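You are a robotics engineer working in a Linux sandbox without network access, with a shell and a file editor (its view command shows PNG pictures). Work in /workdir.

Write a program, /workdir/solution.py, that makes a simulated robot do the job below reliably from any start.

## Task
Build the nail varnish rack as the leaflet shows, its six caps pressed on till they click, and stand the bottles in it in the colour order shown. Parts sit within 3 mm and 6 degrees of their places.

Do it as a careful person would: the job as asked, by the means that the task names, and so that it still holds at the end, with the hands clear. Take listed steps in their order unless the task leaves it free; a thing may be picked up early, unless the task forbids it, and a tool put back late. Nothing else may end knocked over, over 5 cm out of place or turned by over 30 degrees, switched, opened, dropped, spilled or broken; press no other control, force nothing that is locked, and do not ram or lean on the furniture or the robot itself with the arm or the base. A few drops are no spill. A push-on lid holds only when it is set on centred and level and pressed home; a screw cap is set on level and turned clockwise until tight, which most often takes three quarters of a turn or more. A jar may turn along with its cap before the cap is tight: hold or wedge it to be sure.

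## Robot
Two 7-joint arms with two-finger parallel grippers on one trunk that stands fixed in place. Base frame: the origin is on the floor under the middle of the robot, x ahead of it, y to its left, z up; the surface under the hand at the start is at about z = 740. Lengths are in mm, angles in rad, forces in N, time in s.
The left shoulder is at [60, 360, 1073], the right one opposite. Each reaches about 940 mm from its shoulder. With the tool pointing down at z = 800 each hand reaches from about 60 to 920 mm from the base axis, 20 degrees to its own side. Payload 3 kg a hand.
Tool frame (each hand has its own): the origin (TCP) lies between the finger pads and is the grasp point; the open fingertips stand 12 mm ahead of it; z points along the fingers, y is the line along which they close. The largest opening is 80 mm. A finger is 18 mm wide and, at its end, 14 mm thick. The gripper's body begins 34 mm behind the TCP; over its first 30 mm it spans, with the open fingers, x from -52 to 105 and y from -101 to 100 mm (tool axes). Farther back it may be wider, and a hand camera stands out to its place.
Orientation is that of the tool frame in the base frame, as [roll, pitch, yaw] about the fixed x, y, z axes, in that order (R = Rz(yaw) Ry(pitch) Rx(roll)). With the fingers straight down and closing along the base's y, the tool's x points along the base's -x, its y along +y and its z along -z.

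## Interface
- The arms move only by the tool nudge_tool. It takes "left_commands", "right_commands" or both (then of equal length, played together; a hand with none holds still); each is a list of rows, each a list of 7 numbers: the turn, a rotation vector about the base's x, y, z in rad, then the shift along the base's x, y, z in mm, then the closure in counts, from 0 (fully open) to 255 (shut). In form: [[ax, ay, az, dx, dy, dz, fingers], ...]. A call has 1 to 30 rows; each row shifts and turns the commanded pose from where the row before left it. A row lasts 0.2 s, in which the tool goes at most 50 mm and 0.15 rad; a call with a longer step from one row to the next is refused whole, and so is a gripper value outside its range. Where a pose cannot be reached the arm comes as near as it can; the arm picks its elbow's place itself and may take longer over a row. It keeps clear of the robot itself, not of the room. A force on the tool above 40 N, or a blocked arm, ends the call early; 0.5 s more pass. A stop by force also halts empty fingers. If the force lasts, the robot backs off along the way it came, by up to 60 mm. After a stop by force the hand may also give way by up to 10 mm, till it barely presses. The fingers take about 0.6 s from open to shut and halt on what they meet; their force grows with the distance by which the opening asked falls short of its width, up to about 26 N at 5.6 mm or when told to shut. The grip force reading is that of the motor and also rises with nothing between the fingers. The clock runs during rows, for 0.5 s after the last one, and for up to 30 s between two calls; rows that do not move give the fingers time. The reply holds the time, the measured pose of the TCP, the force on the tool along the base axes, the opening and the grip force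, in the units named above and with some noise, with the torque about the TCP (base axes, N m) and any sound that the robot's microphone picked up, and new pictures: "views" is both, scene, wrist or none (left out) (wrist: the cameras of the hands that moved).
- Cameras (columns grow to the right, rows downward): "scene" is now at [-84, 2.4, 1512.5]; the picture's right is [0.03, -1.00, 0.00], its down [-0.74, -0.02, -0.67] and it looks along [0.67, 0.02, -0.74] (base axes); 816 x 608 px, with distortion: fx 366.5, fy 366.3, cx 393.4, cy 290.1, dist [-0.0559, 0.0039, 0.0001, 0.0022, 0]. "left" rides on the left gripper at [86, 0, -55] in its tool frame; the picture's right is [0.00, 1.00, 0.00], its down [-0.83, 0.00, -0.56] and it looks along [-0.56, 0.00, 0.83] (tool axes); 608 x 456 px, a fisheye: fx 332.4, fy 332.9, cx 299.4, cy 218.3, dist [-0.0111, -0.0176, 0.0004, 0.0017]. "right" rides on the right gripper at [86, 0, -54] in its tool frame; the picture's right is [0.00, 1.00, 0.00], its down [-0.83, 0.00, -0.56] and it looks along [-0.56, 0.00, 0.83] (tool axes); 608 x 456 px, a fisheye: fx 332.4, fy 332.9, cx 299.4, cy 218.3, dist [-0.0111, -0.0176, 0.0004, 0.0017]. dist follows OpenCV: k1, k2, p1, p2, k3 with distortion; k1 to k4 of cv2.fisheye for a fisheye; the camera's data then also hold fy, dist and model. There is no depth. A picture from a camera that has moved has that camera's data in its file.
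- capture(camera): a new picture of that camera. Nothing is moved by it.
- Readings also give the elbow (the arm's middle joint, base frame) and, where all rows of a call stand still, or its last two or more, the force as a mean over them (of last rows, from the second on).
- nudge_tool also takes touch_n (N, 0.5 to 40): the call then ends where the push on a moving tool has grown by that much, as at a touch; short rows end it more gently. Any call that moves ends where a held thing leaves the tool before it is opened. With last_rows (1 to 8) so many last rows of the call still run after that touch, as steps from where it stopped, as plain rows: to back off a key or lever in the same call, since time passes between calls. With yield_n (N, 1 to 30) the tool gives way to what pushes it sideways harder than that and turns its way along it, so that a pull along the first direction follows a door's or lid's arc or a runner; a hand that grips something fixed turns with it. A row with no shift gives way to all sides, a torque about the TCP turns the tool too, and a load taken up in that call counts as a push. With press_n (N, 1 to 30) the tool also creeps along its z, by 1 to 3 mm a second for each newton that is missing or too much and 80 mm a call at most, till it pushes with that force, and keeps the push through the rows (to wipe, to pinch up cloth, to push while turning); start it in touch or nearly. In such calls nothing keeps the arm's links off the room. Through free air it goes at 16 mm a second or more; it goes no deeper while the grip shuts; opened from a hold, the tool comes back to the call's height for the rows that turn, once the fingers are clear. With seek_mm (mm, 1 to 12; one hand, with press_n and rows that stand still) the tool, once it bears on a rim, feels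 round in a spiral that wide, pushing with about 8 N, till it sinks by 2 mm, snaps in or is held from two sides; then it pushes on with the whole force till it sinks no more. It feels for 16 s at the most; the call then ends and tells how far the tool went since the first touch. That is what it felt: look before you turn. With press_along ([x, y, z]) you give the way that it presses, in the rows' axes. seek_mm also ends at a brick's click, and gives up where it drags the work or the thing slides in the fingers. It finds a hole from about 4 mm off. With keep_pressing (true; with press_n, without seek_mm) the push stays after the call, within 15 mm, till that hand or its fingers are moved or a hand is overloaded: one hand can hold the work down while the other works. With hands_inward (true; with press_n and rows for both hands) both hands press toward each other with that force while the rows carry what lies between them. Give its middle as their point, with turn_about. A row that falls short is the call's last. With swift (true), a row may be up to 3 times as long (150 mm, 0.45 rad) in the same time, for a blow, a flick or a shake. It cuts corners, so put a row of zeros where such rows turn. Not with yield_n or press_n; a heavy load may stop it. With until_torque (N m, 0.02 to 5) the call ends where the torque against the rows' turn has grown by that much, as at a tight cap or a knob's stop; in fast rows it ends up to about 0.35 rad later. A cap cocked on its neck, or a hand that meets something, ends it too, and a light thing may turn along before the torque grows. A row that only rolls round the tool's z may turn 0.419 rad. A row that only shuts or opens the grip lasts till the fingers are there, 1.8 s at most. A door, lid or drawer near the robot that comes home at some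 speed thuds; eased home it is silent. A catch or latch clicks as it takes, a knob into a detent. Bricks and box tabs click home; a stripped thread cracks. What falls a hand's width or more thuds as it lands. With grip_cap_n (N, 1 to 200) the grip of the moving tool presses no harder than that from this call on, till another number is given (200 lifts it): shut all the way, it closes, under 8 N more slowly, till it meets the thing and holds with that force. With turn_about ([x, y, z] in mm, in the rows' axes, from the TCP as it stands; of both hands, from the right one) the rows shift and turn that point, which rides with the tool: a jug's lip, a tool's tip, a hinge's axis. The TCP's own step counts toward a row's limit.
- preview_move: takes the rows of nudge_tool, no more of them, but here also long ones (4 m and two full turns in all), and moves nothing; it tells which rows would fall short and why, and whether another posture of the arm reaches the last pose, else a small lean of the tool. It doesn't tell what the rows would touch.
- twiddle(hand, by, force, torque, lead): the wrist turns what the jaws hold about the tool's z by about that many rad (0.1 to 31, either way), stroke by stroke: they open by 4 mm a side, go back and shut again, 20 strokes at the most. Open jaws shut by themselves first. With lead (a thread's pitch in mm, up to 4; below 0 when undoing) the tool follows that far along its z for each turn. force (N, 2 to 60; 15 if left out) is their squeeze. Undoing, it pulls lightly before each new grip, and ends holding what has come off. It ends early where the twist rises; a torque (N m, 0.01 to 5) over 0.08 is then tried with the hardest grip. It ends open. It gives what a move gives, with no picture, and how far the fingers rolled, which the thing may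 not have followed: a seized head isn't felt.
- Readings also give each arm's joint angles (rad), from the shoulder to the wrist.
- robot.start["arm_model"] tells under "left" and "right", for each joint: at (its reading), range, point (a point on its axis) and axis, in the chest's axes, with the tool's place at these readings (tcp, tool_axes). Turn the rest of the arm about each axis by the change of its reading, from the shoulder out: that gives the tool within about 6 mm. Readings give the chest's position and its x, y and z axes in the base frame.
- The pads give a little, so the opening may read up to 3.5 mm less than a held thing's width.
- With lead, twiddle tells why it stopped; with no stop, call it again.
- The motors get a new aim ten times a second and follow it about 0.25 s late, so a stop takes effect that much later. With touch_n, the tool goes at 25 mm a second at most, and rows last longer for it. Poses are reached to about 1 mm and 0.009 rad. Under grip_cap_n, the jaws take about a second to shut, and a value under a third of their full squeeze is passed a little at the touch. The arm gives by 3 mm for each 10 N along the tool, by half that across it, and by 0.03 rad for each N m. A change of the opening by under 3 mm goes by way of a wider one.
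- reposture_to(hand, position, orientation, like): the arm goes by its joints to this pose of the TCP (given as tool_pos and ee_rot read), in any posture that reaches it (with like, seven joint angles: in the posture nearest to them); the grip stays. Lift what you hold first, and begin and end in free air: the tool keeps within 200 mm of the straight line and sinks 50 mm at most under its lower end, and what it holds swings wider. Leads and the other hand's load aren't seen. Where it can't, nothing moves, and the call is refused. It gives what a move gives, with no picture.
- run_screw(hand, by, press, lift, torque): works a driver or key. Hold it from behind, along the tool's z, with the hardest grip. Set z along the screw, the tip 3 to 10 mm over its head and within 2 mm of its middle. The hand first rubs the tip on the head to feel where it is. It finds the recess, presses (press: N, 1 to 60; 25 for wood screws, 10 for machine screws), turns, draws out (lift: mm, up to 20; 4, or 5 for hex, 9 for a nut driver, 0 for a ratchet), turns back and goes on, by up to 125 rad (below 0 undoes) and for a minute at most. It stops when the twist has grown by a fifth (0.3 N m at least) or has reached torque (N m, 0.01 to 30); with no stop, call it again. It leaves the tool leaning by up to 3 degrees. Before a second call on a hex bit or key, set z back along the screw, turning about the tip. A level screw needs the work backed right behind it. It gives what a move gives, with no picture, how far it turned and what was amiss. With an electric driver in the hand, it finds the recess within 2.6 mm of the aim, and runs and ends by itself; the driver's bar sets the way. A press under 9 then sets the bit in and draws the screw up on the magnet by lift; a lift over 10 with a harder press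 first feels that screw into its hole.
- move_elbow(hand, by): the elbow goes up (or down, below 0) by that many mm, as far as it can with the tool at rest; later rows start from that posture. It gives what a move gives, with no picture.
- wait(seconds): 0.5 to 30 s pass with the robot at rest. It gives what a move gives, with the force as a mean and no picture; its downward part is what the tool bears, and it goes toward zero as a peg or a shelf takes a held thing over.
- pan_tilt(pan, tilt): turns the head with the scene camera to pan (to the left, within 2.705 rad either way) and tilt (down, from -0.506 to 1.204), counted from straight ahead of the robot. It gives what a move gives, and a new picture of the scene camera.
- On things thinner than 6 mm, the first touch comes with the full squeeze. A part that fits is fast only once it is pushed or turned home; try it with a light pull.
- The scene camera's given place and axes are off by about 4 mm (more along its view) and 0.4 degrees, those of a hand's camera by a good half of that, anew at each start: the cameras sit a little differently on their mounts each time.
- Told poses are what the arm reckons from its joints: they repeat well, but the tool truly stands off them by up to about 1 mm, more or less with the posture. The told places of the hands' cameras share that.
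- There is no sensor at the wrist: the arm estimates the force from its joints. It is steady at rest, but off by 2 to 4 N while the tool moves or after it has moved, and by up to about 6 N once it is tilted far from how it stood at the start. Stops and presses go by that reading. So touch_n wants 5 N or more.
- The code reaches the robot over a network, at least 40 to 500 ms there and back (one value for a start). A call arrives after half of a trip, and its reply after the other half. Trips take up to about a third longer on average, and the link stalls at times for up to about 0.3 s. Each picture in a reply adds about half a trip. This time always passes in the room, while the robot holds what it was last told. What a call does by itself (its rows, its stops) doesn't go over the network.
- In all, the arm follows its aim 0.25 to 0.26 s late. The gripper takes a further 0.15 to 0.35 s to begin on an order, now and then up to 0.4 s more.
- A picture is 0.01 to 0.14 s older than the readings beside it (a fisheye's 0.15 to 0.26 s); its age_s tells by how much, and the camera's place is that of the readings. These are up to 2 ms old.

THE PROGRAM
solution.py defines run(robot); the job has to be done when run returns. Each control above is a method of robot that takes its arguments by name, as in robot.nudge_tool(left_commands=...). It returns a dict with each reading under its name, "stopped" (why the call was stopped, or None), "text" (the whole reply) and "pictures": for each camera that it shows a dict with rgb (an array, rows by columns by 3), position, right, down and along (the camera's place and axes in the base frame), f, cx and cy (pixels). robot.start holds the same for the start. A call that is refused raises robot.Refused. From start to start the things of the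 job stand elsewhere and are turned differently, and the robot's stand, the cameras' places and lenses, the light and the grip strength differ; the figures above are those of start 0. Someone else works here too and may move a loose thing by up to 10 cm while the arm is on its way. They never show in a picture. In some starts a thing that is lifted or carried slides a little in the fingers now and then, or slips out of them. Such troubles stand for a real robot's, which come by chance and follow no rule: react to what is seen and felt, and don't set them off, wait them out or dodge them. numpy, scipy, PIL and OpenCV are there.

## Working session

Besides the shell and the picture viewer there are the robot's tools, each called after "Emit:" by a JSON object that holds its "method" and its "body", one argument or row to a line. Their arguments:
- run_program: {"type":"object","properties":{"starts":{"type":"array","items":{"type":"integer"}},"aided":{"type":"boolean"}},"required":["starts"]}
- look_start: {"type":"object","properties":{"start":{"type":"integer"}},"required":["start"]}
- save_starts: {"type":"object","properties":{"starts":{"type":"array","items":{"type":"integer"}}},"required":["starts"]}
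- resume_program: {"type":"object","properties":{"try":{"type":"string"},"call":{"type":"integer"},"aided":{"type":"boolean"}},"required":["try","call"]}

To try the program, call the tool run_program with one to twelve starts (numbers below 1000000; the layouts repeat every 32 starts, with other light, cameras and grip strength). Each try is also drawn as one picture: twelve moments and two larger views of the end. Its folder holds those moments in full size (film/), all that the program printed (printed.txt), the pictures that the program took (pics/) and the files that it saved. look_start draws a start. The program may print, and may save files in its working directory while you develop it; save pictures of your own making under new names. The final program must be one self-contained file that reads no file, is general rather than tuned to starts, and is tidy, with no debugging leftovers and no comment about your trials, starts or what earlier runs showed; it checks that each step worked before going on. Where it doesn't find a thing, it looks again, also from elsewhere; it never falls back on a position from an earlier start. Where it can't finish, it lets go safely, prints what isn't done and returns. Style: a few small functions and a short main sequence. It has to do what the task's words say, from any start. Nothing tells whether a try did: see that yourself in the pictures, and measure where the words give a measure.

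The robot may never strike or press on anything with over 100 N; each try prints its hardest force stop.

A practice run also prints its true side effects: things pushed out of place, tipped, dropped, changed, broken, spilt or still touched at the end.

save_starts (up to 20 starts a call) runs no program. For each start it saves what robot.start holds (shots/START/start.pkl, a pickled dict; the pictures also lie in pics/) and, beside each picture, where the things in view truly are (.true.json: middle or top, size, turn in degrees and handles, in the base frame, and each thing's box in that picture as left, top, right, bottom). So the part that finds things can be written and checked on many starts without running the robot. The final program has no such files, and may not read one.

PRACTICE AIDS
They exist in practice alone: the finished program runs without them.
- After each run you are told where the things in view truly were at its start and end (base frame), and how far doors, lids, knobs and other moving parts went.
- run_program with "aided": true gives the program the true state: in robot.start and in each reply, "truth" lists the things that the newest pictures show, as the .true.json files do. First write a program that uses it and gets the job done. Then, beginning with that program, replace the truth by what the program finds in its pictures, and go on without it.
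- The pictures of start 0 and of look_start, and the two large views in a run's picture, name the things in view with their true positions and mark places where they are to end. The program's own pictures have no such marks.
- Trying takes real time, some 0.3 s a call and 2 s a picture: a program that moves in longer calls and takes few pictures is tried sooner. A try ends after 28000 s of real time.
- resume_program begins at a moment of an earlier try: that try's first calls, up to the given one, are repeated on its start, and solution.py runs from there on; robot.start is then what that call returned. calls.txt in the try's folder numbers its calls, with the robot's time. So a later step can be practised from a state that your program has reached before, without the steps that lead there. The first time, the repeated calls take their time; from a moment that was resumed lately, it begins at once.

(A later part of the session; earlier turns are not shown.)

```bash
cd /workdir && cat src/s1_shapes.py src/s2_vision.py
```

```text
"""Builds the nail varnish rack and stands the bottles in it in the leaflet's colour order.

Lengths are in mm and angles in rad. A pose is a 4 x 4 matrix in the robot's base frame. A thing's own
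frame lies in the middle of its foot, with x from the rack's front to its back, y to the left and z up.
"""
import collections
import contextlib
import copy
import functools
import itertools
from dataclasses import dataclass, field

import cv2
import numpy as np
from numpy.linalg import inv, norm
from scipy.spatial.transform import Rotation

DEG = np.pi / 180
UP = np.array([0.0, 0.0, 1.0])
TABLE_Z = 740.0
HANDS = ("left", "right")

# The leaflet: rows from the lowest shelf up, each from left to right.
ROWS = (("red", "orange", "yellow"), ("green", "teal", "blue"), ("purple", "pink", "white"))
HUES = {"red": 358, "orange": 26, "gold": 43, "yellow": 50, "green": 112, "teal": 181, "blue": 226,
        "purple": 277, "pink": 330}
STEPS = ((-46, 26), (0, 54), (46, 82))  # a side's steps: middle and height
SLOTS = (88, -88)
WELLS = (48, 0, -48)
PLATE, SLOT_TOP, PIN, SHELF_TOP, WELL_FLOOR, MAT_TOP = 10, 22, 22, 13, 4, 6


# ---------------------------------------------------------------- poses

def shift(x=0.0, y=0.0, z=0.0):
    pose = np.eye(4)
    pose[:3, 3] = x, y, z
    return pose


def turn(x=0.0, y=0.0, z=0.0):
    pose = np.eye(4)
    pose[:3, :3] = cv2.Rodrigues(np.array([x, y, z], float))[0]
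    return pose


DOWN = turn(y=np.pi)  # the tool with its fingers down and its camera toward the robot


def carry(pose, points):
    return points @ pose[:3, :3].T + pose[:3, 3]


def heading(pose):
    return np.arctan2(pose[1, 0], pose[0, 0])


def rotation_between(a, b):
    return Rotation.from_matrix(b[:3, :3] @ a[:3, :3].T).as_rotvec()


def apart(a, b):
    """The distance and the angle in degrees between two poses."""
    return np.array([norm((b - a)[:3, 3]), norm(rotation_between(a, b)) / DEG])


def unit(vectors):
    return vectors / (norm(vectors, axis=-1, keepdims=True) + 1e-12)


def wrap(angle, middle=0.0):
    return (angle - middle + np.pi) % (2 * np.pi) - np.pi + middle


# ---------------------------------------------------------------- shapes

class Shape:
    """Boxes (x, y, half x, half y, foot, top), turned parts (x, y, [(z, radius), ...]) and the rims of
    holes (x, y, z, radius). `step` is the spacing of the points on its edges."""

    def __init__(self, boxes=(), turned=(), rims=(), step=4.0):
        self.boxes = [np.array([[x - a, y - b, foot], [x + a, y + b, top]], float) for x, y, a, b, foot, top in boxes]
        self.turned = [(np.array([x, y, 0.0]), np.array(profile, float)) for x, y, profile in turned]
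        self.step = step
        self.hulls = [np.array(list(itertools.product(*box.T))) for box in self.boxes]
        for axis, profile in self.turned:
            rings = [self.arc(axis, (z, r, 0), (z, r, 2 * np.pi))[:, :3] for z, r in profile]
            self.hulls += [np.vstack(pair) for pair in zip(rings, rings[1:])]
        self.corners = np.vstack(self.hulls)
        self.low, self.high = self.corners.min(0), self.corners.max(0)
        self.middle = (self.low + self.high) / 2
        self.radius = norm(self.corners - self.middle, axis=1).max()
        circles = [self.arc(np.array([x, y, 0.0]), (z, r, 0), (z, r, 2 * np.pi)) for x, y, z, r in rims]
        self.edges = np.vstack([np.zeros((0, 6)), *circles, *self.box_edges()])

    def spaced(self, a, b, length):
        count = max(1, round(length / self.step))
        return a + np.outer((np.arange(count) + 0.5) / count, np.subtract(b, a))

    def arc(self, axis, a, b):
        """Points and tangents on a turned surface between two places (z, radius, angle)."""
        dz, dr, da = np.subtract(b, a)
        z, r, angle = self.spaced(a, b, norm([dz, dr, da * a[1]])).T
        c, s = np.cos(angle), np.sin(angle)
        return np.c_[axis + np.c_[r * c, r * s, z], unit(np.c_[dr * c - da * r * s, dr * s + da * r * c, dz + 0 * z])]

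    def box_edges(self):
        """Points and tangents on the outer edges of the united boxes."""
        for corners in self.hulls[:len(self.boxes)]:
            for a, b in itertools.combinations(corners, 2):
                if np.count_nonzero(a != b) == 1:
                    points = self.spaced(a, b, norm(b - a))
                    around = np.array(list(itertools.product((-0.1, 0.1), repeat=3)))
                    points = points[self.holds(points[:, None] + around).sum(1) == 2]
                    yield np.c_[points, np.tile(unit(b - a), (len(points), 1))]

    def holds(self, points, margin=0.0):
        inside = np.zeros(points.shape[:-1], bool)
        for low, high in self.boxes:
            inside |= ((points > low - margin) & (points < high + margin)).all(-1)
        for axis, profile in self.turned:
            z = points[..., 2]
            near = norm((points - axis)[..., :2], axis=-1) < np.interp(z, *profile.T) + margin
            inside |= near & (z > profile[0, 0] - margin) & (z < profile[-1, 0] + margin)
        return inside

    def crossed(self, points, eye):
        """Which of the lines from points to `eye` pass through the shape."""
        lines, crossed = eye - points + 1e-9, np.zeros(len(points), bool)
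        for index, hull in enumerate(self.hulls):
            inset = 0.15 * (index < len(self.boxes))
            ends = (np.array([hull.min(0) + inset, hull.max(0) - inset])[:, None] - points) / lines
            enters, leaves = ends.min(0).max(1).clip(0), ends.max(0).min(1).clip(None, 1)
            hit = np.flatnonzero(enters < leaves)
            if not inset and len(hit):
                hit = hit[self.holds(points[hit] + np.linspace(enters[hit], leaves[hit], 12)[..., None] * lines[hit], -0.3).any(0)]
            crossed[hit] = True
        return crossed

    def outline(self, eye):
        """The edges, and the silhouette of the turned parts as seen from `eye`."""
        parts = [self.edges]
        for axis, profile in self.turned:
            x, y, z = eye - axis
            dz, dr = np.diff(profile, axis=0).T
            grazing = np.arccos(np.clip((profile[:-1, 1] + dr / dz * (z - profile[:-1, 0])) / (np.hypot(x, y) + 1e-9), -1, 1))
            angles = np.r_[np.pi * (z < profile[0, 0]), grazing, np.pi * (z > profile[-1, 0])]
            path = np.c_[np.repeat(profile, 2, axis=0), np.repeat(angles, 2)[1:-1]]
            for a, b in zip(path, path[1:]):
                if abs(a[2] - b[2]) > 0.1 or (a[0] != b[0] and 0 < a[2] < np.pi):
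                    for side in (1, -1):
                        parts.append(self.arc(axis, *(np.array([a, b]) * (1, 1, side) + (0, 0, np.arctan2(y, x)))))
        return np.vstack(parts)


def slot_walls(y):
    return [(0, y + dy, 73, 1.6, 5, SLOT_TOP) for dy in (-7.5, 7.5)] + [(x, y, 1.5, 9.05, 5, SLOT_TOP) for x in (-71.5, 71.5)]


SHAPES = {
    "mat": Shape([(0, 0, 150, 389.5, 0, MAT_TOP)], step=12),
    "leaflet": Shape([(0.2, 0, 0.2, 210, 0, 296), (-0.2, -132.5, 0.2, 46.5, 10, 78)], step=8),
    "base": Shape([(0, 0, 80, 108, 0, PLATE - 1), *slot_walls(SLOTS[0]), *slot_walls(SLOTS[1])], step=5),
    "side": Shape([(x, 0, 23, 4.9, 0, z) for x, z in STEPS],
                  [(x, 0, [(z, 3), (z + PIN - 1.5, 3), (z + PIN, 2)]) for x, z in STEPS], step=3),
    "shelf": Shape([(0, 0, 22, 103, 0, SHELF_TOP)], step=3.5,
                   rims=[(0, y, SHELF_TOP, 16.1) for y in WELLS] + [(0, y, SHELF_TOP, 3.75) for y in SLOTS]),
    "cap": Shape(turned=[(0, 0, [(0, 8), (11.6, 8), (14, 6)])], step=1,
                 rims=[(0, 0, 0, 3.75), (0, 0, 0, 8), (0, 0, 11.6, 8), (0, 0, 14, 6)]),
    "bottle": Shape(turned=[(0, 0, [(0, 13.7), (1.5, 14.9), (32.5, 14.9), (39, 9.6), (73.5, 8.5), (75.6, 7.5)])],
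                    rims=[(0, 0, 39, 9.6)], step=2.5),
}


@functools.cache
def hand_shape(gap):
    """The fingers and the palm, in the tool frame."""
    fingers = [(0, side * (gap / 2 + thick / 2), wide, thick / 2, foot, top) for side in (1, -1)
               for wide, thick, foot, top in ((9, 14, -8, 12.2), (10, 20, -16, -8), (10.5, 26.5, -34, -16))]
    return Shape(fingers + [(0, 0, 24, 102, -50, -34), (0, 0, 31, 102, -100, -50)], step=50)


@dataclass(eq=False)
class Thing:
    kind: str
    colour: str = ""
    pose: np.ndarray = None
    shape: Shape = None
    seat: np.ndarray = None  # its pose on the base, once it is a part of the rack
    views: list = field(default_factory=list)  # the last pictures that show it where it is

    def __post_init__(self):
        self.shape = self.shape or SHAPES[self.kind]

    def __str__(self):
        return f"{self.colour} {self.kind}".strip()

    def at(self, pose):
        return Thing(self.kind, self.colour, pose, self.shape)

    @property
    def middle(self):
        return carry(self.pose, self.shape.middle)

    @property
    def points(self):
        return carry(self.pose, np.r_[self.shape.corners, self.shape.edges[:, :3]])

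    def holds(self, points, margin=0.0):
        return self.shape.holds(carry(inv(self.pose), points), margin)


# Each part with its pose on the base, in the leaflet's order.
LEAFLET = ([Thing("side", "", shift(0, y, PLATE)) for y in SLOTS]
           + [Thing("shelf", "", shift(x, 0, PLATE + z)) for x, z in STEPS]
           + [Thing("cap", "gold", shift(x, y, PLATE + z + SHELF_TOP)) for x, z in STEPS for y in SLOTS]
           + [Thing("bottle", colour, shift(x, y, PLATE + z + WELL_FLOOR))
              for (x, z), row in zip(STEPS, ROWS) for y, colour in zip(WELLS, row)])


# ---------------------------------------------------------------- pictures

MOUNT = shift(86, 0, -54.3) @ turn(y=-34.35 * DEG) @ turn(z=90 * DEG)  # a hand camera in its tool frame


class View:
    """A picture with its camera's lens and pose, and the hand that is in the way."""

    def __init__(self, picture, pose=None, hand=None):
        if pose is None:
            pose = shift(*picture["position"])
            pose[:3, :3] = np.transpose([picture[axis] for axis in ("right", "down", "along")])
        self.pose, self.hand, self.rgb = pose, hand, np.asarray(picture["rgb"], np.uint8)
        self.focal = np.array([picture["f"], picture.get("fy", picture["f"])])
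        self.centre = np.array([picture["cx"], picture["cy"]])
        self.dist = np.r_[picture.get("dist", ()), np.zeros(5)]
        self.fisheye = picture.get("model") == "fisheye"

    @property
    def eye(self):
        return self.pose[:3, 3]

    def moved(self, pose):
        view = copy.copy(self)
        view.pose, view.hand = pose, None
        return view

    def pixels(self, points):
        q, k = (points - self.eye) @ self.pose[:3, :3], self.dist
        if self.fisheye:
            r = np.hypot(q[..., 0], q[..., 1]) + 1e-9
            angle = np.minimum(np.arctan2(r, q[..., 2]), 1.4)
            flat = q[..., :2] * (angle * np.polyval([*k[3::-1], 1], angle ** 2) / r)[..., None]
        else:
            flat = np.clip(q[..., :2] / np.maximum(q[..., 2:], 1), -1.6, 1.6)
            r2, skew = (flat ** 2).sum(-1, keepdims=True), k[[3, 2]]
            flat = flat * (np.polyval([k[4], k[1], k[0], 1], r2) + 2 * (flat @ skew)[..., None]) + r2 * skew
        return flat * self.focal + self.centre

    def shows(self, pixels):
        inside = ((pixels > 3) & (pixels < np.array(self.rgb.shape[1::-1]) - 4)).all(-1)
        return inside & (norm(pixels - self.centre, axis=-1) < (self.focal[0] * 0.95 if self.fisheye else np.inf))

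    def hidden(self, points, things):
        """Which points have one of the things between them and the camera."""
        rays, hidden = unit(self.eye - points), np.zeros(len(points), bool)
        for thing in [*things, *([self.hand] if self.hand else [])]:
            near = np.flatnonzero(~hidden & (norm(np.cross(thing.middle - points, rays), axis=1) < thing.shape.radius))
            hidden[near] = thing.shape.crossed(carry(inv(thing.pose), points[near] + rays[near]), carry(inv(thing.pose), self.eye))
        return hidden

    def outline(self, things, others):
        """The points and tangents of the things' edges that this view shows."""
        points, tangents = [], []
        for thing in things:
            edges = thing.shape.outline(carry(inv(thing.pose), self.eye))
            points.append(carry(thing.pose, edges[:, :3]))
            tangents.append(edges[:, 3:] @ thing.pose[:3, :3].T)
        points, tangents = np.vstack(points), np.vstack(tangents)
        keep = self.shows(self.pixels(points)) & (norm(np.cross(unit(points - self.eye), tangents), axis=1) > 0.3)
        keep[keep] = ~self.hidden(points[keep], [*things, *others])
        return points[keep], tangents[keep]

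    def likeness(self, colour):
        """How much each pixel looks like the colour, from 0 to 1."""
        rgb = cv2.GaussianBlur(np.float32(self.rgb), (0, 0), 0.7) + 1
        grey = rgb[::4, ::4].reshape(-1, 3)
        grey = grey[(grey.min(1) > 0.72 * grey.max(1)) & (grey.max(1) > 40)]
        hue, saturation, value = cv2.split(cv2.cvtColor(rgb / np.median(grey, axis=0), cv2.COLOR_RGB2HSV))
        if colour == "black":
            return ramp(value, 0.45, 0.25) * ramp(value * saturation, 0.2, 0.1)
        if colour == "white":
            return ramp(value, 0.35, 0.9) * ramp(saturation, 0.3, 0.15)
        near = ramp(abs((hue - HUES[colour] + 180) % 360 - 180), *((11, 5) if 20 < HUES[colour] < 60 else (18, 10)))
        vivid = ramp(saturation, 0.25, 0.4) if colour == "pink" else ramp(saturation, 0.55, 0.75)
        return near * np.maximum(vivid * ramp(value * saturation, 0.14, 0.3), ramp(value * saturation, 0.6, 0.8))

    def free_of(self, things):
        """A mask of the pixels that show neither the things nor the hand."""
        grid = np.indices(self.rgb.shape[1::-1]).T
        mask = np.ascontiguousarray(self.shows(grid), np.uint8)
        for thing in [*things, *([self.hand] if self.hand else [])]:
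            for hull in thing.shape.hulls:
                if thing.shape.boxes and len(hull) == 8:
                    faces = [np.linspace(hull[face], hull[np.roll(face, -1)], 8, axis=1).reshape(-1, 3) for face in BOX_FACES]
                else:
                    faces = [hull[cv2.convexHull(np.float32(self.pixels(carry(thing.pose, hull))), returnPoints=False)[:, 0]]]
                for face in faces:
                    cv2.fillPoly(mask, [np.int32(self.pixels(carry(thing.pose, face)).round())], 0)
        return np.float32(cv2.erode(mask, np.ones((5, 5))))


RING = np.array([turn(z=angle * DEG)[:3, 1] for angle in range(0, 360, 30)])
BOX_FACES = np.array([[0, 1, 3, 2], [4, 5, 7, 6], [0, 1, 5, 4], [2, 3, 7, 6], [0, 2, 6, 4], [1, 3, 7, 5]])
LIGHT = np.float32(np.linspace(0, 1, 256) ** 2.2)  # blurred edges keep their place only in linear light
CONTRASTS = np.float32([[0.33, 0.34, 0.33], [1.2, -1.2, 0], [0.7, 0.7, -1.4]])  # brightness and two of colour


def ramp(values, nothing, full):
    return np.clip((values - nothing) / (full - nothing), 0, 1)


def sample(image, pixels):
    return cv2.remap(image, np.float32(pixels), None, cv2.INTER_LINEAR, borderMode=cv2.BORDER_REPLICATE)


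# ---------------------------------------------------------------- fitting shapes to the edges in pictures

FINE = 0.5  # px between the samples across an edge


def edge_profiles(view, things, others, frame, spread):
    """For each edge point in sight: how it moves across its edge with the pose, and the contrast there."""
    points, tangents = view.outline(things, others)
    if len(points) < 4:
        return None
    pixels = view.pixels(points)
    along = unit(view.pixels(points + 0.1 * tangents) - pixels)
    across = along[:, ::-1] * (1, -1)
    axes = frame[:3, :3].T
    motions = [*axes, *(np.cross(axis, points - frame[:3, 3]) for axis in axes)]
    slopes = np.transpose([((view.pixels(points + 1e-3 * m) - pixels) * across).sum(1) * 1e3 for m in motions]) * spread
    line = pixels[:, None] + np.arange(-62, 63)[:, None] * FINE * across[:, None]
    image = cv2.LUT(view.rgb, LIGHT)
    light = np.mean([sample(image, line + d * along[:, None]) for d in (-1.5, 0, 1.5)], axis=0)
    colours, level = light @ CONTRASTS.T, cv2.dilate(light.max(-1), np.ones((1, 17)))[:, 2:-2] + 0.005
    return slopes, 50 * norm(colours[:, 4:] + colours[:, 3:-1] - colours[:, 1:-3] - colours[:, :-4], axis=-1) / level ** 0.55


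def likeliest_move(slopes, contrast, offset):
    """A random search for the move that lays the most points on edges."""
    strength = contrast / (contrast + 6)
    strength = np.float32(strength * contrast / (cv2.dilate(contrast, np.ones((1, 9))) + 1e-6))
    random, best = np.random.default_rng(0), np.zeros(6)
    rows, reach = np.arange(len(slopes))[::1 + len(slopes) // 500], np.median(norm(slopes, axis=1))
    for blur in (0.3, 0.2, 0.15, 0.1, 0.07, 0.05, 0.03, 0.02):
        soft = cv2.GaussianBlur(strength, (0, 1), max(1.0, blur * reach / FINE))
        sizes = np.where(random.random((800, 6)) < 0.2 + 2 * blur, 1.6, 3 * blur) * np.linspace(0, 1, 800)[:, None] ** 0.5
        moves = best + sizes * random.standard_normal(sizes.shape)
        columns = np.clip(np.rint(moves @ slopes[rows].T / FINE).astype(int) + soft.shape[1] // 2, 0, soft.shape[1] - 1)
        best = moves[np.argmax(soft[rows, columns].mean(1) * (1 - 0.008 * ((moves + offset) ** 2).sum(1)))]
    return best


def nearest_edges(contrast, expected):
    """The place (px) and strength (0 to 1) of the best edge near each expected place."""
    before, here, after = contrast[:, :-2], contrast[:, 1:-1], contrast[:, 2:]
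    between = 0.5 * (after - before) / np.maximum(2 * here - before - after, 1e-3)
    places = (np.arange(here.shape[1]) - here.shape[1] // 2 + np.clip(between, -0.5, 0.5)) * FINE
    strength = (here >= before) * (here > after) * here ** 2 / (here ** 2 + 16)
    best = np.arange(len(here)), np.argmax(strength * np.exp(-((places - expected[:, None]) / 2.5) ** 2), axis=1)
    return places[best], strength[best]


def fit(things, views, others, spread, frame=None):
    """Fits things, as one rigid body, to pictures. `spread` tells how far they may be off along and about the
    axes of `frame`. Gives the move that corrects their poses and the share of their edges that was found."""
    frame = shift(*things[0].middle) if frame is None else frame
    spread = np.array(spread) * (1, 1, 1, DEG, DEG, DEG)
    offset, move, share = np.zeros(6), np.eye(4), 0.0
    for searching in (True, True, False):
        moved = [thing.at(move @ thing.pose) for thing in things]
        profiles = [p for p in (edge_profiles(view, moved, others, frame, spread) for view in views) if p]
        if not profiles:
            return move, 0.0
        slopes, contrast = (np.vstack(part) for part in zip(*profiles))
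        step = likeliest_move(slopes, contrast, offset) if searching else np.zeros(6)
        for _ in range(6):
            places, strength = nearest_edges(contrast, slopes @ step)
            weights = strength / (1 + ((places - slopes @ step) / 1.2) ** 2) ** 2
            step = np.linalg.solve((slopes.T * weights) @ slopes + np.eye(6), slopes.T @ (weights * places) - offset)
        offset, share = offset + step, weights.sum() / (len(weights) + 4)
        move = frame @ shift(*(offset * spread)[:3]) @ turn(*(offset * spread)[3:]) @ inv(frame)
    return move, share


def hole_seen(view, thing):
    """1 where a cap's hole faces the camera and shows dark, -1 where it ought to and doesn't, else 0."""
    if thing.kind != "cap" or thing.pose[:3, 2] @ unit(view.eye - thing.middle) > -0.35:
        return 0
    inner, outer = np.median(sample(view.rgb[..., 1], view.pixels(carry(thing.pose, np.array([1.5 * RING, 5.8 * RING])))), axis=1)
    return 1 if inner < 0.7 * outer else -1


def refit(things, views, others, spread, frame=None, guesses=()):
    """Moves things to where the pictures show them, trying further guesses at the pose of the first one too.
    Gives the share of their edges that was found."""
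    others, fitted = [other for other in others if other not in things], []
    for pose in (things[0].pose, *guesses):
        jump = pose @ inv(things[0].pose)
        move, share = fit([thing.at(jump @ thing.pose) for thing in things], views, others, spread, frame)
        merit = share + 0.015 * (not fitted) + 0.08 * sum(hole_seen(view, things[0].at(move @ pose)) for view in views[:1])
        fitted.append((merit, share, move @ jump))
    _, share, move = max(fitted, key=lambda result: result[0])
    for thing in things:
        thing.pose = move @ thing.pose
    return share


PAD_CORNERS = ((8.7, 1.5, 10.0), (8.7, 9.4, 10.2), (10.5, 8.4, -5.6), (8.7, 7.55, -5.9), (-6.5, 7.15, -6.2), (-8, 0.8, -5.3))


def pad_edges(gap):
    """The outline of the two black finger pads, as a thing in the tool frame."""
    shape = Shape([(0, 0, 0.1, 0.1, 0, 0.1)], step=0.7)
    shape.edges = np.zeros((0, 6))
    for side in (1, -1):
        corners = (np.array(PAD_CORNERS) + (0, gap / 2, 0)) * (1, side, 1)
        for a, b in zip(corners, corners[1:]):
            points = shape.spaced(a, b, norm(b - a))[1:-1]
            shape.edges = np.r_[shape.edges, np.c_[points, np.tile(unit(b - a), (len(points), 1))]]
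    return Thing("pads", pose=np.eye(4), shape=shape)


def camera_mount(views):
    """Where a hand's camera truly sits, from how it sees the pads of the open fingers."""
    fitted = []
    for y, z in itertools.product((-2.5, 0, 2.5), (-4, 0, 4)):
        guess = MOUNT @ shift(0, y, z)
        move, share = fit([pad_edges(80)], [view.moved(guess) for view in views], [], (2, 2, 2, 0.01, 0.01, 0.05), guess)
        fitted.append((share, inv(move) @ guess))
    return max(fitted, key=lambda pair: pair[0])[1]
```

```bash
cd /workdir && cat src/s3_find.py
```

```text
# ---------------------------------------------------------------- finding things

CELL = 3.0  # of the maps of the table
FOUND = 0.42  # the share of a thing's edges that shows it to be there
LEANING = (4, 4, 6, 7, 7, 5)  # how far the pose of a thing may be off that leans on something


def resting(kind, *rotation):
    """The pose of a turned thing that rests with its middle over the origin."""
    shape, pose = SHAPES[kind], turn(*rotation)
    return shift(*-carry(pose, shape.middle)[:2], -carry(pose, shape.corners)[:, 2].min()) @ pose


RESTS = {kind: [resting(kind)] for kind in SHAPES}
RESTS["bottle"] += [resting("bottle", 0, np.pi / 2)]
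RESTS["cap"] += [resting("cap", 0, np.pi / 2), resting("cap", 0, np.pi)]
RESTS["side"] += [resting("side", np.pi / 2), resting("side", -np.pi / 2)]
CAP_TUMBLES = [shift(z=7) @ turn(*turn(z=way * DEG)[:3, 0] * tilt * DEG) @ shift(z=-7)
               for tilt, way in [*itertools.product((45, 90, 135), range(0, 360, 45)), (180, 0)]]


def ground(floors, points):
    """The height under points of the table, or of the flat things that lie on it there."""
    z = np.full(points.shape[:-1], TABLE_Z)
    for floor in floors:
        local = carry(turn(z=-heading(floor.pose)), points - floor.pose[:3, 3])
        for low, high in floor.shape.boxes:
            z = np.maximum(z, (floor.pose[2, 3] + high[2]) * ((local > low) & (local < high))[..., :2].all(-1))
    return z


def slack(mat, thing):
    """How far a thing's pose may be off; across the mat's edge it may lean too."""
    leaning = np.ptp(ground([mat], thing.points + 3 * unit(thing.points - thing.middle))) > 0
    return (3, 3, 3, 3, 3, 4) if leaning else (3, 3, 0.3, 0.1, 0.1, 4)


def levelled(thing):
    """The thing's pose; a round thing's is spun so that its y is level."""
    pose = thing.pose
    spin = np.arctan2(-pose[2, 1], -pose[2, 0]) if abs(pose[2, 2]) < 0.99 else -heading(pose)
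    return pose @ turn(z=spin) if thing.colour else pose


def settled(mat, thing):
    """The pose of a thing once it has fallen into the nearest way of resting."""
    pose = levelled(thing)
    rest = max(RESTS[thing.kind], key=lambda rest: rest[2, :3] @ pose[2, :3])
    up = pose[:3, :3] @ rest[2, :3]
    level = turn(*unit(np.cross(up, UP)) * np.arccos(min(up[2], 1))) @ pose @ inv(rest)
    return shift(*thing.middle[:2], ground([mat], thing.middle)) @ turn(z=heading(level)) @ rest @ inv(pose) @ thing.pose


def best_views(views, things, others):
    """The nearest of the pictures that show a good part of the things."""
    others, shape = [other for other in others if other not in things], things[0].shape
    views = sorted(views, key=lambda view: norm(view.eye - things[0].middle))
    return list(itertools.islice((view for view in views if len(view.outline(things, others)[0]) * shape.step > 3.5 * shape.radius), 4))


def has_its_colour(thing):
    body = carry(thing.pose, 0.7 * thing.shape.high[0] * RING + 0.4 * thing.shape.high * UP)[None]
    return not thing.colour or np.mean([sample(view.likeness(thing.colour), view.pixels(body)) for view in thing.views]) > 0.25


def located(things, views, others, mat):
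    """Fits things to the best of the pictures, and tells whether they are there."""
    first = things[0]
    first.views = best_views(views, things, others)
    if not first.views or not has_its_colour(first):
        return False
    share = refit(things, first.views, others, slack(mat, first))
    if 0.2 < share < FOUND + 0.1:
        tumbles = [first.pose @ tumble for tumble in CAP_TUMBLES if first.kind == "cap"]
        share = max(share, refit(things, first.views[:3], others, LEANING, guesses=tumbles) - 0.05)
    return share > FOUND


class Search:
    """Looks for things on the table and on some floors, in those parts of pictures that nothing known explains."""

    def __init__(self, views, known, floors, low, high):
        self.views, self.known, self.floors = views, list(known), floors
        self.masks = [view.free_of([thing for thing in known if thing not in floors]) for view in views]
        self.grid = np.dstack(np.meshgrid(*(np.arange(a, b, CELL) for a, b in zip(low, high)), 0.0, indexing="ij"))
        self.grid[..., 2] = ground(floors, self.grid)
        self.places, self.colours = {}, {}

    def claim(self, things):
        self.known += things
        self.masks = [mask * view.free_of(things) for mask, view in zip(self.masks, self.views)]

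    def chart(self, what, height):
        """A map of a colour at a height, or of the edges there as complex numbers that tell their direction."""
        if height not in self.places:
            self.places[height] = [np.float32(view.pixels(self.grid + height * UP)) for view in self.views]
        if what not in self.colours:
            self.colours = {key: images for key, images in self.colours.items() if key == "black"}
            self.colours[what] = [np.float32(view.rgb) @ CONTRASTS.T if what == "edges" else view.likeness(what) for view in self.views]
        total, weights = 0, 0.02
        for view, mask, places, image in zip(self.views, self.masks, self.places[height], self.colours[what]):
            flat, rays = sample(image, places), np.float32(view.eye - self.grid - height * UP)
            if what == "edges":
                flat = ((cv2.Sobel(flat, -1, 0, 1) + 1j * cv2.Sobel(flat, -1, 1, 0)) ** 2).sum(-1)
                flat = -flat / (abs(flat) + 40 ** 2)
            weight = sample(mask, places) / (1 + ((rays[..., 0] ** 2 + rays[..., 1] ** 2) / rays[..., 2] ** 2) ** 2)
            total, weights = total + weight * flat, weights + weight
        return total / weights

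    def peaks(self, marks, rest, step, count):
        """The poses, with their scores, in which a resting thing's marks (map, points, values) match best."""
        best, headings = np.full(self.grid.shape[:2], -1.0), np.zeros(self.grid.shape[:2])
        for angle in np.arange(0, 360, step) * DEG:
            score = 0
            for chart, points, values in marks:
                cells = np.rint(carry(turn(z=angle), points)[:, :2] / CELL).astype(int)
                size = abs(cells).max() + 3
                kernel = np.zeros((2 * size + 1,) * 2, complex)
                np.add.at(kernel, tuple(cells.T + size), values * (np.exp(2j * angle) if np.iscomplexobj(chart) else 1))
                for part in (np.real, np.imag)[:1 + np.iscomplexobj(chart)]:
                    score += cv2.filter2D(np.float32(part(chart)), -1, cv2.GaussianBlur(np.float32(part(kernel)), (0, 0), 1))
            headings[score > best], best = angle, np.maximum(best, score)
        for _ in range(count):
            cell = np.unravel_index(np.argmax(best), best.shape)
            yield best[cell], shift(*self.grid[cell]) @ turn(z=headings[cell]) @ rest
            best[norm(self.grid - self.grid[cell], axis=-1) < 14] = -1

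    def by_edges(self, things, count):
        """Scored guesses at the pose of the first of some things that rest over the origin."""
        above = View({"rgb": np.zeros((99, 99, 3)), "f": 100, "cx": 50, "cy": 50}, shift(z=1e4) @ turn(x=np.pi))
        points, tangents = above.outline(things, [])
        levels, keep, marks = (points[:, 2] + 4) // 28, points[:, 2] > 3, []
        for level in np.unique(levels[keep]):
            here = keep & (levels == level)
            if here.sum() > 8:
                directions = (tangents[here, 0] + 1j * tangents[here, 1]) ** 2
                marks.append((self.chart("edges", np.median(points[here, 2]).round()), points[here], directions / keep.sum()))
        return list(self.peaks(marks, things[0].pose, 5, count))

    def by_colours(self, thing, count):
        """Scored guesses at the pose of a cap or bottle. White doesn't stand out from the table."""
        marks, standing = [], thing.pose[2, 2] > 0.9
        around = RING if standing else RING[::6]
        patches = [(thing.colour, 12, 15), (thing.colour, 24, 15), ("black", 48, 8), ("black", 66, 8)]
        patches = patches if thing.kind == "bottle" else [(thing.colour, 7, 8)]
        for what, z, radius in patches:
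            middle, values = carry(thing.pose, z * UP), (0.3, 0) if what == "white" else (1, -1)
            marks.append((self.chart(what, middle[2].round()), middle + np.vstack([0.4 * radius * around, (radius + 12) * around]),
                          np.repeat(values, len(around)) / len(around) / len(patches)))
        return list(self.peaks(marks, thing.pose, 360 if standing else 15, count))

    def guesses(self, kind, colour):
        things = [Thing(kind, colour, rest) for rest in RESTS[kind][:1 if kind == "cap" else None]]
        scored = [guess for thing in things for guess in (self.by_colours(thing, 15) if colour else self.by_edges([thing], 20))]
        return [pose for score, pose in sorted(scored, key=lambda guess: -guess[0]) if score > 0.2]

    def taken(self, thing):
        return any(other.holds(thing.middle, -3 if other in self.floors else 5) or norm(other.middle - thing.middle) < 12
                   for other in self.known)

    def find(self, kind, colour):
        """The things of a kind, one by one, each fitted to the pictures."""
        for pose in self.guesses(kind, colour):
            thing = Thing(kind, colour, pose)
            if not self.taken(thing) and located([thing], self.views, self.known, self.floors[0]) and not self.taken(thing):
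                self.claim([thing])
                yield thing

    def find_rack(self, rack):
        """Moves the base, with what is built on it, to where it is seen; tells whether it is."""
        guesses = [pose for _, pose in self.by_edges([part.at(part.seat) for part in rack], 4)]
        refit(rack, self.views, self.known, (3, 3, 3, 1, 1, 4), guesses=guesses)
        if len(rack) == 1:
            rack[0].pose = rack[0].pose @ turn(z=np.pi * (rack[0].pose[0, 0] < 0))
        self.claim(rack)
        return located(rack, self.views, self.known, self.floors[0])


def find_mat(views):
    mat = Thing("mat", pose=np.eye(4))
    (_, pose), = Search(views, [], [], (350, -750), (1050, 750)).by_edges([mat], 1)
    mat.pose = pose @ turn(z=np.pi * (pose[0, 0] < 0))
    return mat if refit([mat], views, [], (4, 4, 0.02, 0.002, 0.002, 2)) > 0.25 else None


def find_leaflet(views, mat):
    """The leaflet leans behind the mat's left half."""
    leaflet = Thing("leaflet", pose=mat.pose @ shift(180, 350, 5) @ turn(y=0.5))
    refit([leaflet], best_views(views, [leaflet], [])[:3], [], (8, 12, 0.5, 0.1, 0.3, 2),
          guesses=[leaflet.pose @ shift(y=y) for y in range(-100, 100, 25) if y])
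    return leaflet
```

```bash
cd /workdir && cat src/s4_plan.py
```

```text
# ---------------------------------------------------------------- planning

SHOULDERS = {"left": np.array([60.0, 360, 1073]), "right": np.array([60.0, -360, 1073])}
PARKS = {hand: shift(380, SHOULDERS[hand][1], 1080) @ DOWN for hand in HANDS}
PLAY = 12  # by how much the jaws open wider than what they take
HANDLING = 3.0  # the cost of one pick and place


def posture(hand, poses):
    """For tool poses, with the elbow up: the middles of the balls that cover the wrist and forearm, the roll of
    the tool, and the strain on the arm, which is infinite where it can't reach."""
    shoulder, x, z = SHOULDERS[hand], poses[:, :3, 0], poses[:, :3, 2]
    flange = poses[:, :3, 3] - 207 * z
    forearm, square = unit((flange - shoulder) * (1, 1, 0)), 1
    for _ in range(3):
        axis = unit(np.cross(z, forearm))
        link = np.cross(axis, z)
        wrist = flange - 88 * link
        stretch, out = norm(wrist - shoulder, axis=1), unit((wrist - shoulder) * (1, 1, 0))
        slope = (np.arcsin((shoulder - wrist)[:, 2] / stretch)
                 + np.arccos(np.minimum((stretch ** 2 + 392.8 ** 2 - 326.6 ** 2) / (2 * stretch * 392.8), 1)))[:, None]
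        forearm = out * np.cos(slope - 0.15) - UP * np.sin(slope - 0.15)
        square = np.minimum(square, (axis * np.cross(out, UP)).sum(1))
    to_elbow = UP * np.sin(slope) - out * np.cos(slope)
    balls = np.stack([flange + 55 * z, flange, wrist - 70 * axis, wrist, wrist + 70 * axis,
                      wrist + 100 * to_elbow, wrist + 200 * to_elbow], 1)
    to_other_hand = norm(balls[..., :2] - PARKS[hand][:2, 3] * (1, -1), axis=-1).min(1)
    easy = -np.sign(shoulder[1]) * np.pi / 4
    roll = wrap(np.arctan2((x * axis).sum(1), -(x * link).sum(1)), easy)
    strains = np.array([ramp(stretch, 685, 718), ramp(stretch, 712, 718), ramp(stretch, 320, 300), ramp(square, 0.7, 0.3),
                        ramp(abs(roll - easy), 2.3, 2.65), ramp(to_other_hand, 330, 210)])
    return balls, roll, np.where(strains.max(0) < 1, 1.5 * strains.sum(0) + 0.03 * roll ** 2, np.inf)


@functools.cache
def hand_points(gap):
    """Points on the surface of the hand and its camera."""
    camera = Shape([(79, 0, 20, 23, -90, -44), (83, 0, 24, 23, -90, -56)], step=50)
    points = []
    for low, high in hand_shape(gap).boxes + camera.boxes:
        box = np.array(list(itertools.product(*(np.linspace(a, b, int((b - a) / 8) + 2) for a, b in zip(low, high)))))
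        points.append(box[((box == low) & (1, 1, 0) | (box == high)).any(1)])
    return np.float32(np.vstack(points))


BALL = np.float32([turn(z=2.4 * i)[:3, :3] @ turn(y=1.5 * (i / 60) ** 0.5)[:3, 2] * -58 for i in range(60)])


def world_hulls(things):
    return [carry(thing.pose, hull) for thing in things for hull in thing.shape.hulls]


def room_hulls(mat, leaflet, sides):
    """The mat, the walls, the shirts, the table's edge, the leaflet and the low rails that the sides stand in."""
    walls = Shape([(670, 0, 300, 1500, 0, 900), (0, -945, 900, 300, 0, 900), (0, 950, 500, 300, 0, 60),
                   (-510, 0, 100, 900, 0, 8)], step=500)
    rails = Shape([(0, 0, 48, 10, 0, 8)], step=50)
    board = [carry(leaflet.pose, np.array([[0, y, z] for y in (-212, 212) for z in (up, up + 4)])) for up in range(0, 300, 4)]
    return (world_hulls([mat, Thing("walls", pose=mat.pose, shape=walls), *(Thing("rails", pose=s.pose, shape=rails) for s in sides)])
            + [np.r_[strip, strip + (200, 0, 0)] for strip in board])


class Terrain:
    """Height maps of what the hand has to keep off, widened by a small, a middling and a large margin."""

    ORIGIN = np.array([0, -1000])

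    def __init__(self, hulls):
        self.maps = np.zeros((3, 1200, 2000), np.int16)
        for hull in sorted(hulls, key=lambda hull: hull[:, 2].max()):
            outline = cv2.convexHull(np.int32((hull[:, :2] - self.ORIGIN).round())[:, ::-1].copy())
            top = round(hull[:, 2].max() - TABLE_Z)
            for heights, margin in zip(self.maps, (2, 5, 10)):
                cv2.fillConvexPoly(heights, outline, top)
                cv2.polylines(heights, [outline], True, top, 2 * margin if top > MAT_TOP + 1 else 2)

    def headroom(self, points):
        """How high each set of points is above each map."""
        cells = np.clip(np.int32(points[..., :2] - self.ORIGIN + 0.5), 0, np.array(self.maps.shape[1:]) - 1)
        cells = cells[..., 0] * self.maps.shape[2] + cells[..., 1]
        return np.array([(points[..., 2] - heights.take(cells)).min(-1) for heights in self.maps]) - TABLE_Z

    def hand_room(self, hand, poses, gap, load=np.zeros((0, 3))):
        poses = np.float32(poses)
        points = np.float32(np.r_[hand_points(round(gap)), load]) @ poses[:, :3, :3].transpose(0, 2, 1) + poses[:, None, :3, 3]
        arm = (posture(hand, poses)[0][:, :, None] + BALL).reshape(len(poses), -1, 3)
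        return np.minimum(self.headroom(points), self.headroom(arm)[2])

    def cost(self, hand, poses, gap):
        """How awkward tool poses are; infinite where the arm can't reach or would touch something."""
        cost = posture(hand, poses)[2] + (np.arccos(np.minimum(-poses[:, 2, 2], 1)) / 0.55) ** 2
        reached = np.isfinite(cost)
        if reached.any():
            room = self.hand_room(hand, poses[reached], gap)
            cost[reached] += np.select(room < 0.7, (np.inf, 3, 0.8))
        return cost

    def free_spots(self, mat, radius, count):
        """Level places with room around them, best those that both hands reach with ease."""
        room = cv2.distanceTransform(np.uint8(self.maps[0] <= MAT_TOP + 1), cv2.DIST_L2, 3)
        spots = np.array(list(itertools.product(range(int(mat.pose[0, 3]) - 330, 720, 10), range(-400, 401, 10), [0])))
        around = spots[:, None] + (radius + 12) * np.array([[1, 1, 0], [1, -1, 0], [-1, 1, 0], [-1, -1, 0]])
        room = room[tuple((spots[:, :2] - self.ORIGIN).T)] - radius
        score = np.minimum(room, 100) - 0.2 * norm(spots - (480, 0, 0), axis=1)
        score[(room < 12) | (np.ptp(ground([mat], around), axis=1) > 0) & (radius < 100)] = -np.inf
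        for _ in range(count):
            spot = spots[np.argmax(score)]
            if np.isfinite(score.max()):
                yield shift(*spot[:2], ground([mat], spot))
            score[norm(spots - spot, axis=1) < 130] = -np.inf


def grasps(points, width, tilts, aheads=(0,), turns=(np.eye(4),), play=PLAY, cost=0.0):
    """Tool poses in a thing's frame, each with the width between the jaws, their opening and a cost."""
    return [(shift(*point) @ turned @ DOWN @ turn(y=tilt * DEG) @ shift(z=-ahead), width, width + play,
             cost + 0.03 * norm(np.subtract(point, points[0])) + 0.04 * (ahead - aheads[0]) ** 2)
            for point, turned, ahead in itertools.product(points, turns, aheads) for tilt in {*tilts, *np.negative(tilts)}]


ACROSS, ENDWISE = (turn(z=np.pi / 2), turn(z=-np.pi / 2)), (turn(x=np.pi / 2), turn(x=-np.pi / 2))
GRASPS = {
    "side": grasps([(33, 0, 76)], 10, (0, 10, 20, 30), (4,), (np.eye(4), turn(z=np.pi)))
    + grasps([(46, 0, 68)], 46, (45, 50, 70, 90, 110), (9.5, 13, 16), ACROSS, play=6, cost=4),
    "shelf": grasps([(0, y, 6.5) for y in (0, -24, 24, -48, 48)], 44, (0, 10, 20, 30), (7.5, 10, 12), ACROSS[:1])
    + grasps([(0, 24, 8.5), (0, -24, 8.5)], 21, (0,), (9.5,), cost=2.5),
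    "cap": grasps([(0, 0, 7)], 16, (0, 10, 20, 30, 40, 50, 60, 75, 90, 105, 120, 135, 150, 165, 180), (7, 9.5, 12, 13))
    + grasps([(0, 0, 7)], 16, (0, 90, 180), (15.5,), cost=4) + grasps([(0, 0, 7)], 14, (0,), (7, 11), ENDWISE, cost=1),
    "bottle": grasps([(0, 0, 57)], 18, (0, 10, 20, 30, 45, 55, 70, 90), (0, 8)) + grasps([(0, 0, 67)], 17.5, (40, 50), (7, 10), cost=3.5)
    + grasps([(0, 0, 17)], 30, (45, 60, 75, 90, 105, 120, 130), (2, 7), cost=0.2) + grasps([(0, 0, 38)], 76, (0,), (2, 9), ENDWISE, play=4, cost=8),
}
SYMMETRY = {"side": 1, "shelf": 2, "cap": 24, "bottle": 24}


def grasp_costs(terrain, kind, pose):
    """For each hand and grasp, the least cost of holding a thing in a pose, and the tool's pose for that."""
    holds, _, gaps, extras = (np.array(part) for part in zip(*GRASPS[kind]))
    tools = np.array([pose @ turn(z=2 * np.pi * i / SYMMETRY[kind]) @ holds for i in range(SYMMETRY[kind])])
    costs = np.full((len(HANDS), *tools.shape[:2]), np.inf)
    for cost, hand in zip(costs, HANDS):
        for gap in set(gaps):
            usable = (tools[..., 2, 2] < -0.6) & (abs(tools[..., 2, 1]) < 0.22) & (gaps == gap)
            cost[usable] = terrain.cost(hand, tools[usable], gap) + 20 * tools[usable][:, 2, 1] ** 2
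    return costs.min(1) + extras / 2, tools[costs.argmin(1), np.arange(len(holds))]


@dataclass
class Transfer:
    hand: str
    width: float
    gap: float
    grasp: np.ndarray  # the tool in the thing's frame
    target: np.ndarray  # the thing's pose afterwards
    final: bool
    cost: float


def plan(terrain, mat, thing, goals, relays, shunned):
    """The first pick and place of the easiest way to one of the goals, with changes of grip at relays.
    Tool poses like the shunned ones cost more."""
    poses = [levelled(thing), *goals, *relays]
    costs, tools = (np.array(part) for part in zip(*(grasp_costs(terrain, thing.kind, pose) for pose in poses)))
    for tool in shunned:
        costs += 3 * np.exp(-(norm((tools - tool)[..., :3, :] / (0.5, 0.5, 0.5, 30), axis=(-2, -1)) ** 2))
    rests = [0] + [np.argmin(norm(poses - settled(mat, thing.at(pose)), axis=(1, 2))) for pose in poses[1:]]
    pairs = costs[rests, None] + costs + HANDLING
    steps, remaining = pairs.min((2, 3)), np.r_[np.inf, np.zeros(len(goals)), np.full(len(relays), np.inf)]
    for _ in range(4):
        remaining[1:] = np.minimum(remaining, (steps + remaining).min(1))[1:]
    stop = np.argmin(steps[0] + remaining)
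    if np.isinf(steps[0, stop] + remaining[stop]):
        return None
    hand, index = np.unravel_index(np.argmin(pairs[0, stop]), costs.shape[1:])
    grasp = inv(thing.pose) @ tools[0, hand, index]
    return Transfer(HANDS[hand], *GRASPS[thing.kind][index][1:3], grasp, tools[stop, hand, index] @ inv(grasp),
                    stop <= len(goals), steps[0, stop] + remaining[stop])


def relay_poses(kind, spots, upright=False):
    """Poses in which a thing can be put down. A cap that is let go leaning a little falls into place."""
    rests = RESTS[kind][:1 if upright else 3 if kind == "side" else 2]
    rests = rests + [resting(kind, 0, tilt * DEG) for tilt in (18, 105) if kind == "cap" and not upright]
    turns = [1 if SYMMETRY[kind] > 2 and rest[2, 2] > 0.99 else 8 for rest in rests]
    return [spot @ turn(z=2 * np.pi * i / count) @ rest for spot in spots for rest, count in zip(rests, turns) for i in range(count)]


def site_cost(mat, base):
    """How ill the base stands for building on it: rocking on the mat's edge, or far from the shoulders."""
    seats = carry(base.pose, np.array([part.pose[:3, 3] for part in LEAFLET]))
    inside, outside = ((abs(carry(inv(mat.pose), points)) - mat.shape.high)[:, :2].max(1)
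                       for points in (0.7 * seats + 0.3 * base.middle, base.points))
    reach = np.min([norm((seats - shoulder)[:, :2], axis=1) for shoulder in SHOULDERS.values()], axis=0).max()
    return 25 * ramp(max(-inside.max(), outside.min()), 15, -15) + 0.3 * max(reach - 800, 0)


def push_paths(mat, base, direction, distance):
    """The tool's paths for pushing the base along one of its axes with open fingers: along x at the plate's
    trailing edge, along y at the wall of the leading slot."""
    wall, lift = (79, 17) if direction[1] else (-80, 2)
    frame = shift(*base.middle[:2]) @ turn(z=heading(base.pose) + np.arctan2(direction[1], direction[0]))
    for aside, spin, tilt in itertools.product((0, 20, -20), (0, 180), (0, 15, -15, 30, -30)):
        tool = turn(z=spin * DEG) @ DOWN @ turn(y=tilt * DEG)
        tips = carry(tool, np.array(list(itertools.product((-9, 9), (-54, 54), (-2, 12.2)))))
        spots = [frame @ shift(wall - 12 - tips[:, 0].max() + ahead, aside) for ahead in range(0, distance + 11, 10)]
        yield np.array([shift(z=ground([mat], carry(spot, tips[:, None] + 15 * RING)).max() + lift - tips[:, 2].min()) @ spot @ tool
                        for spot in spots])


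def sweep(hand, start, goal, step):
    """Tool poses on the straight way from start to goal, rolling the way that the wrist can."""
    ends = []
    for pose, roll in zip((start, goal), posture(hand, np.array([start, goal]))[1]):
        lean = unit(np.cross(pose[:3, 2], UP)) * np.arccos(min(-pose[2, 2], 1))
        x, y, _ = pose[:3, 3] - SHOULDERS[hand]
        ends.append(np.r_[pose[:3, 3], lean, wrap(heading(turn(*-lean) @ pose @ DOWN), np.arctan2(y, x) + roll)])
    way = ends[1] - ends[0]
    count = int(max(norm(way[:3]) / step, (norm(way[3:6]) + abs(way[6])) / 0.14)) + 1
    return [shift(*at[:3]) @ turn(*at[3:6]) @ turn(z=at[6]) @ DOWN for at in np.linspace(*ends, count + 1)[1:]]


def raised(pose, z):
    return shift(z=max(0, z - pose[2, 3])) @ pose


def route(terrain, hand, start, goal, gap, load):
    """The corners of the lowest clear way from start to goal: up, across and down."""
    routes = []
    for detour in (0, 80, 160):
        corners = [shift(*detour * unit((np.array([450, 0, 0]) - pose[:3, 3]) * (1, 1, 0))) @ pose for pose in (start, goal) if detour]
        corners = [start, *corners, goal]
        poses = np.array([start] + [pose for a, b in zip(corners, corners[1:]) for pose in sweep(hand, a, b, 12)])
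        z = (poses[:, 2, 3] - terrain.hand_room(hand, poses, gap, load)[2]).max() + 15
        routes.append((max(z, min(start[2, 3], goal[2, 3])) + detour, [raised(pose, min(z, 1100)) for pose in corners] + [goal]))
    return min(routes, key=lambda pair: pair[0])[1]
```

```bash
cd /workdir && cat src/s5_table.py
```

```text
# ---------------------------------------------------------------- what is known about the table

class Trouble(Exception):
    """A step didn't work."""


class Table:
    def __init__(self):
        self.mat = self.leaflet = None
        self.base = Thing("base", pose=np.eye(4), seat=np.eye(4))
        self.rack, self.loose, self.room = [self.base], [], []
        self.shunned = []  # tool poses at which something went wrong

    @property
    def known(self):
        return [self.mat, self.leaflet, *self.rack, *self.loose]

    def to_do(self):
        return [part for part in LEAFLET if all(apart(part.pose, thing.seat)[0] > 1 for thing in self.rack)]

    def missing(self):
        wanted, found = (collections.Counter((thing.kind, thing.colour) for thing in things) for things in (self.to_do(), self.loose))
        return wanted - found

    def built(self, parts=LEAFLET):
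        return [part.at(self.base.pose @ part.pose) for part in parts]

    def terrain(self, without=(), extra=()):
        return Terrain(self.room + world_hulls([thing for thing in (*self.rack, *self.loose, *extra) if thing not in without]))

    def update(self, views):
        """Keeps what the pictures show to be still where it was, and searches them for the rest."""
        if not self.leaflet:
            self.mat = find_mat(views) or self.mat
            if not self.mat:
                raise Trouble("the mat isn't in sight")
            self.leaflet = find_leaflet(views, self.mat)
        area = self.mat.pose[:2, 3] + np.array([(-420, -640), (350, 630)])
        if not (located(self.rack, views, self.known, self.mat)
                or Search(views, [self.mat, self.leaflet], [self.mat], *area).find_rack(self.rack)):
            raise Trouble("the rack's base isn't in sight")
        self.rack = [thing for thing in self.rack if thing is self.base or not self.unseated(thing, views)]
        self.loose = [thing for thing in self.loose if located([thing], views, self.known, self.mat)]
        for floors in ([self.mat], [self.mat, *(thing for thing in self.rack if not thing.colour)]):
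            if self.missing():
                self.gather(Search(views, self.known, floors, *area))
        if not self.room and ("side", "") not in self.missing():
            self.room = room_hulls(self.mat, self.leaflet, [thing for thing in self.loose if thing.kind == "side"])

    def unseated(self, thing, views):
        others = [other for other in self.known if other is not thing]
        views = best_views(views, [thing], others)
        return views and fit([thing], views, others, (1, 1, 1, 1, 1, 1))[1] < 0.25

    def gather(self, search):
        for thing in self.built(self.to_do()[:1]):  # the next part may have slid into its place
            if self.missing()[thing.kind, thing.colour] and located([thing], search.views, self.known, self.mat) and not search.taken(thing):
                self.loose.append(thing)
                search.claim([thing])
        for (kind, colour), count in sorted(self.missing().items(), key=lambda item: -SHAPES[item[0][0]].radius):
            self.loose += itertools.islice(search.find(kind, colour), count)

    def spots(self, thing, keep_free=()):
        radius = {"shelf": 100, "side": 70, "bottle": 40, "cap": 15}[thing.kind]
        return list(self.terrain([thing], [*self.built(), *keep_free]).free_spots(self.mat, radius, 3))

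    def way(self, things, goals, without=()):
        """Of some things, the one that gets to a goal most easily and its next transfer; or None."""
        ways = []
        for direct in (True, False):
            if not any(transfer.cost < 2 * HANDLING for _, transfer in ways):
                for thing in things:
                    relays = [] if direct else relay_poses(thing.kind, self.spots(thing), thing.pose[2, 2] > 0.8)
                    transfer = plan(self.terrain([thing, *without]), self.mat, thing, goals, relays, self.shunned)
                    ways += [(thing, transfer)] if transfer else []
        return min(ways, key=lambda way: way[1].cost, default=None)

    def way_aside(self, thing, keep_free=()):
        return self.way([thing], relay_poses(thing.kind, self.spots(thing, [thing.at(thing.pose), *keep_free]), True))

    def way_to_unblock(self, thing, goals, keep_free=()):
        """The transfer that takes a neighbour away which keeps a thing from its goals; or None."""
        crowded = np.vstack([thing.points, goals[0][:3, 3]])
        near = sorted((other for other in self.loose if other is not thing), key=lambda other: norm(crowded - other.middle, axis=1).min())
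        needed = next((count for count in range(1, 6) if self.way([thing], goals, near[:count])), 0)
        return next(filter(None, (self.way_aside(other, keep_free) for other in near[:needed][::-1] + near[needed:2 * needed])), None)

    def hemmed_in(self):
        """The things that the hands would hardly get at beside the rack when their turn comes."""
        for thing in self.loose:
            last = max(index for index, part in enumerate(LEAFLET) if str(part) == str(thing))
            now, then = (grasp_costs(self.terrain(self.loose, parts), thing.kind, levelled(thing))[0].min()
                         for parts in ([], self.built(LEAFLET[:last])))
            if then > now + 2.5 and thing.kind != "side":
                yield thing

    def best_push(self):
        """Where the bare base stands ill: the hand and the tool's path that push it to a better site, and the lane
        that has to be free for that. Else None."""
        best, least = None, site_cost(self.mat, self.base) - HANDLING
        movable = [thing for thing in self.loose if thing.kind != "side"]
        fixed = self.terrain([self.base, *movable])
        for direction in np.array([(1, 0), (-1, 0), (0, 1), (0, -1)]):
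            for distance in range(20, 300, 20):
                base = self.base.at(settled(self.mat, self.base.at(self.base.pose @ shift(*direction * distance))))
                if fixed.headroom(base.points * (1, 1, 0) + (TABLE_Z + MAT_TOP + 1) * UP)[1] < 0:
                    break
                cost = site_cost(self.mat, base) + distance / 50
                if cost < least:
                    lane = Thing("lane", pose=base.pose @ shift(*-direction * distance / 2),
                                 shape=Shape([(0, 0, *120 + abs(direction) * distance / 2, -10, 120)], step=500))
                    cost += HANDLING * sum(lane.holds(thing.points).any() for thing in movable)
                    for hand, path in itertools.product(HANDS, push_paths(self.mat, self.base, direction, distance)):
                        total = cost + fixed.cost(hand, path, 80).max() if cost < least else np.inf
                        if total < least - 0.05:
                            best, least = (hand, path, lane), total
        return best
```

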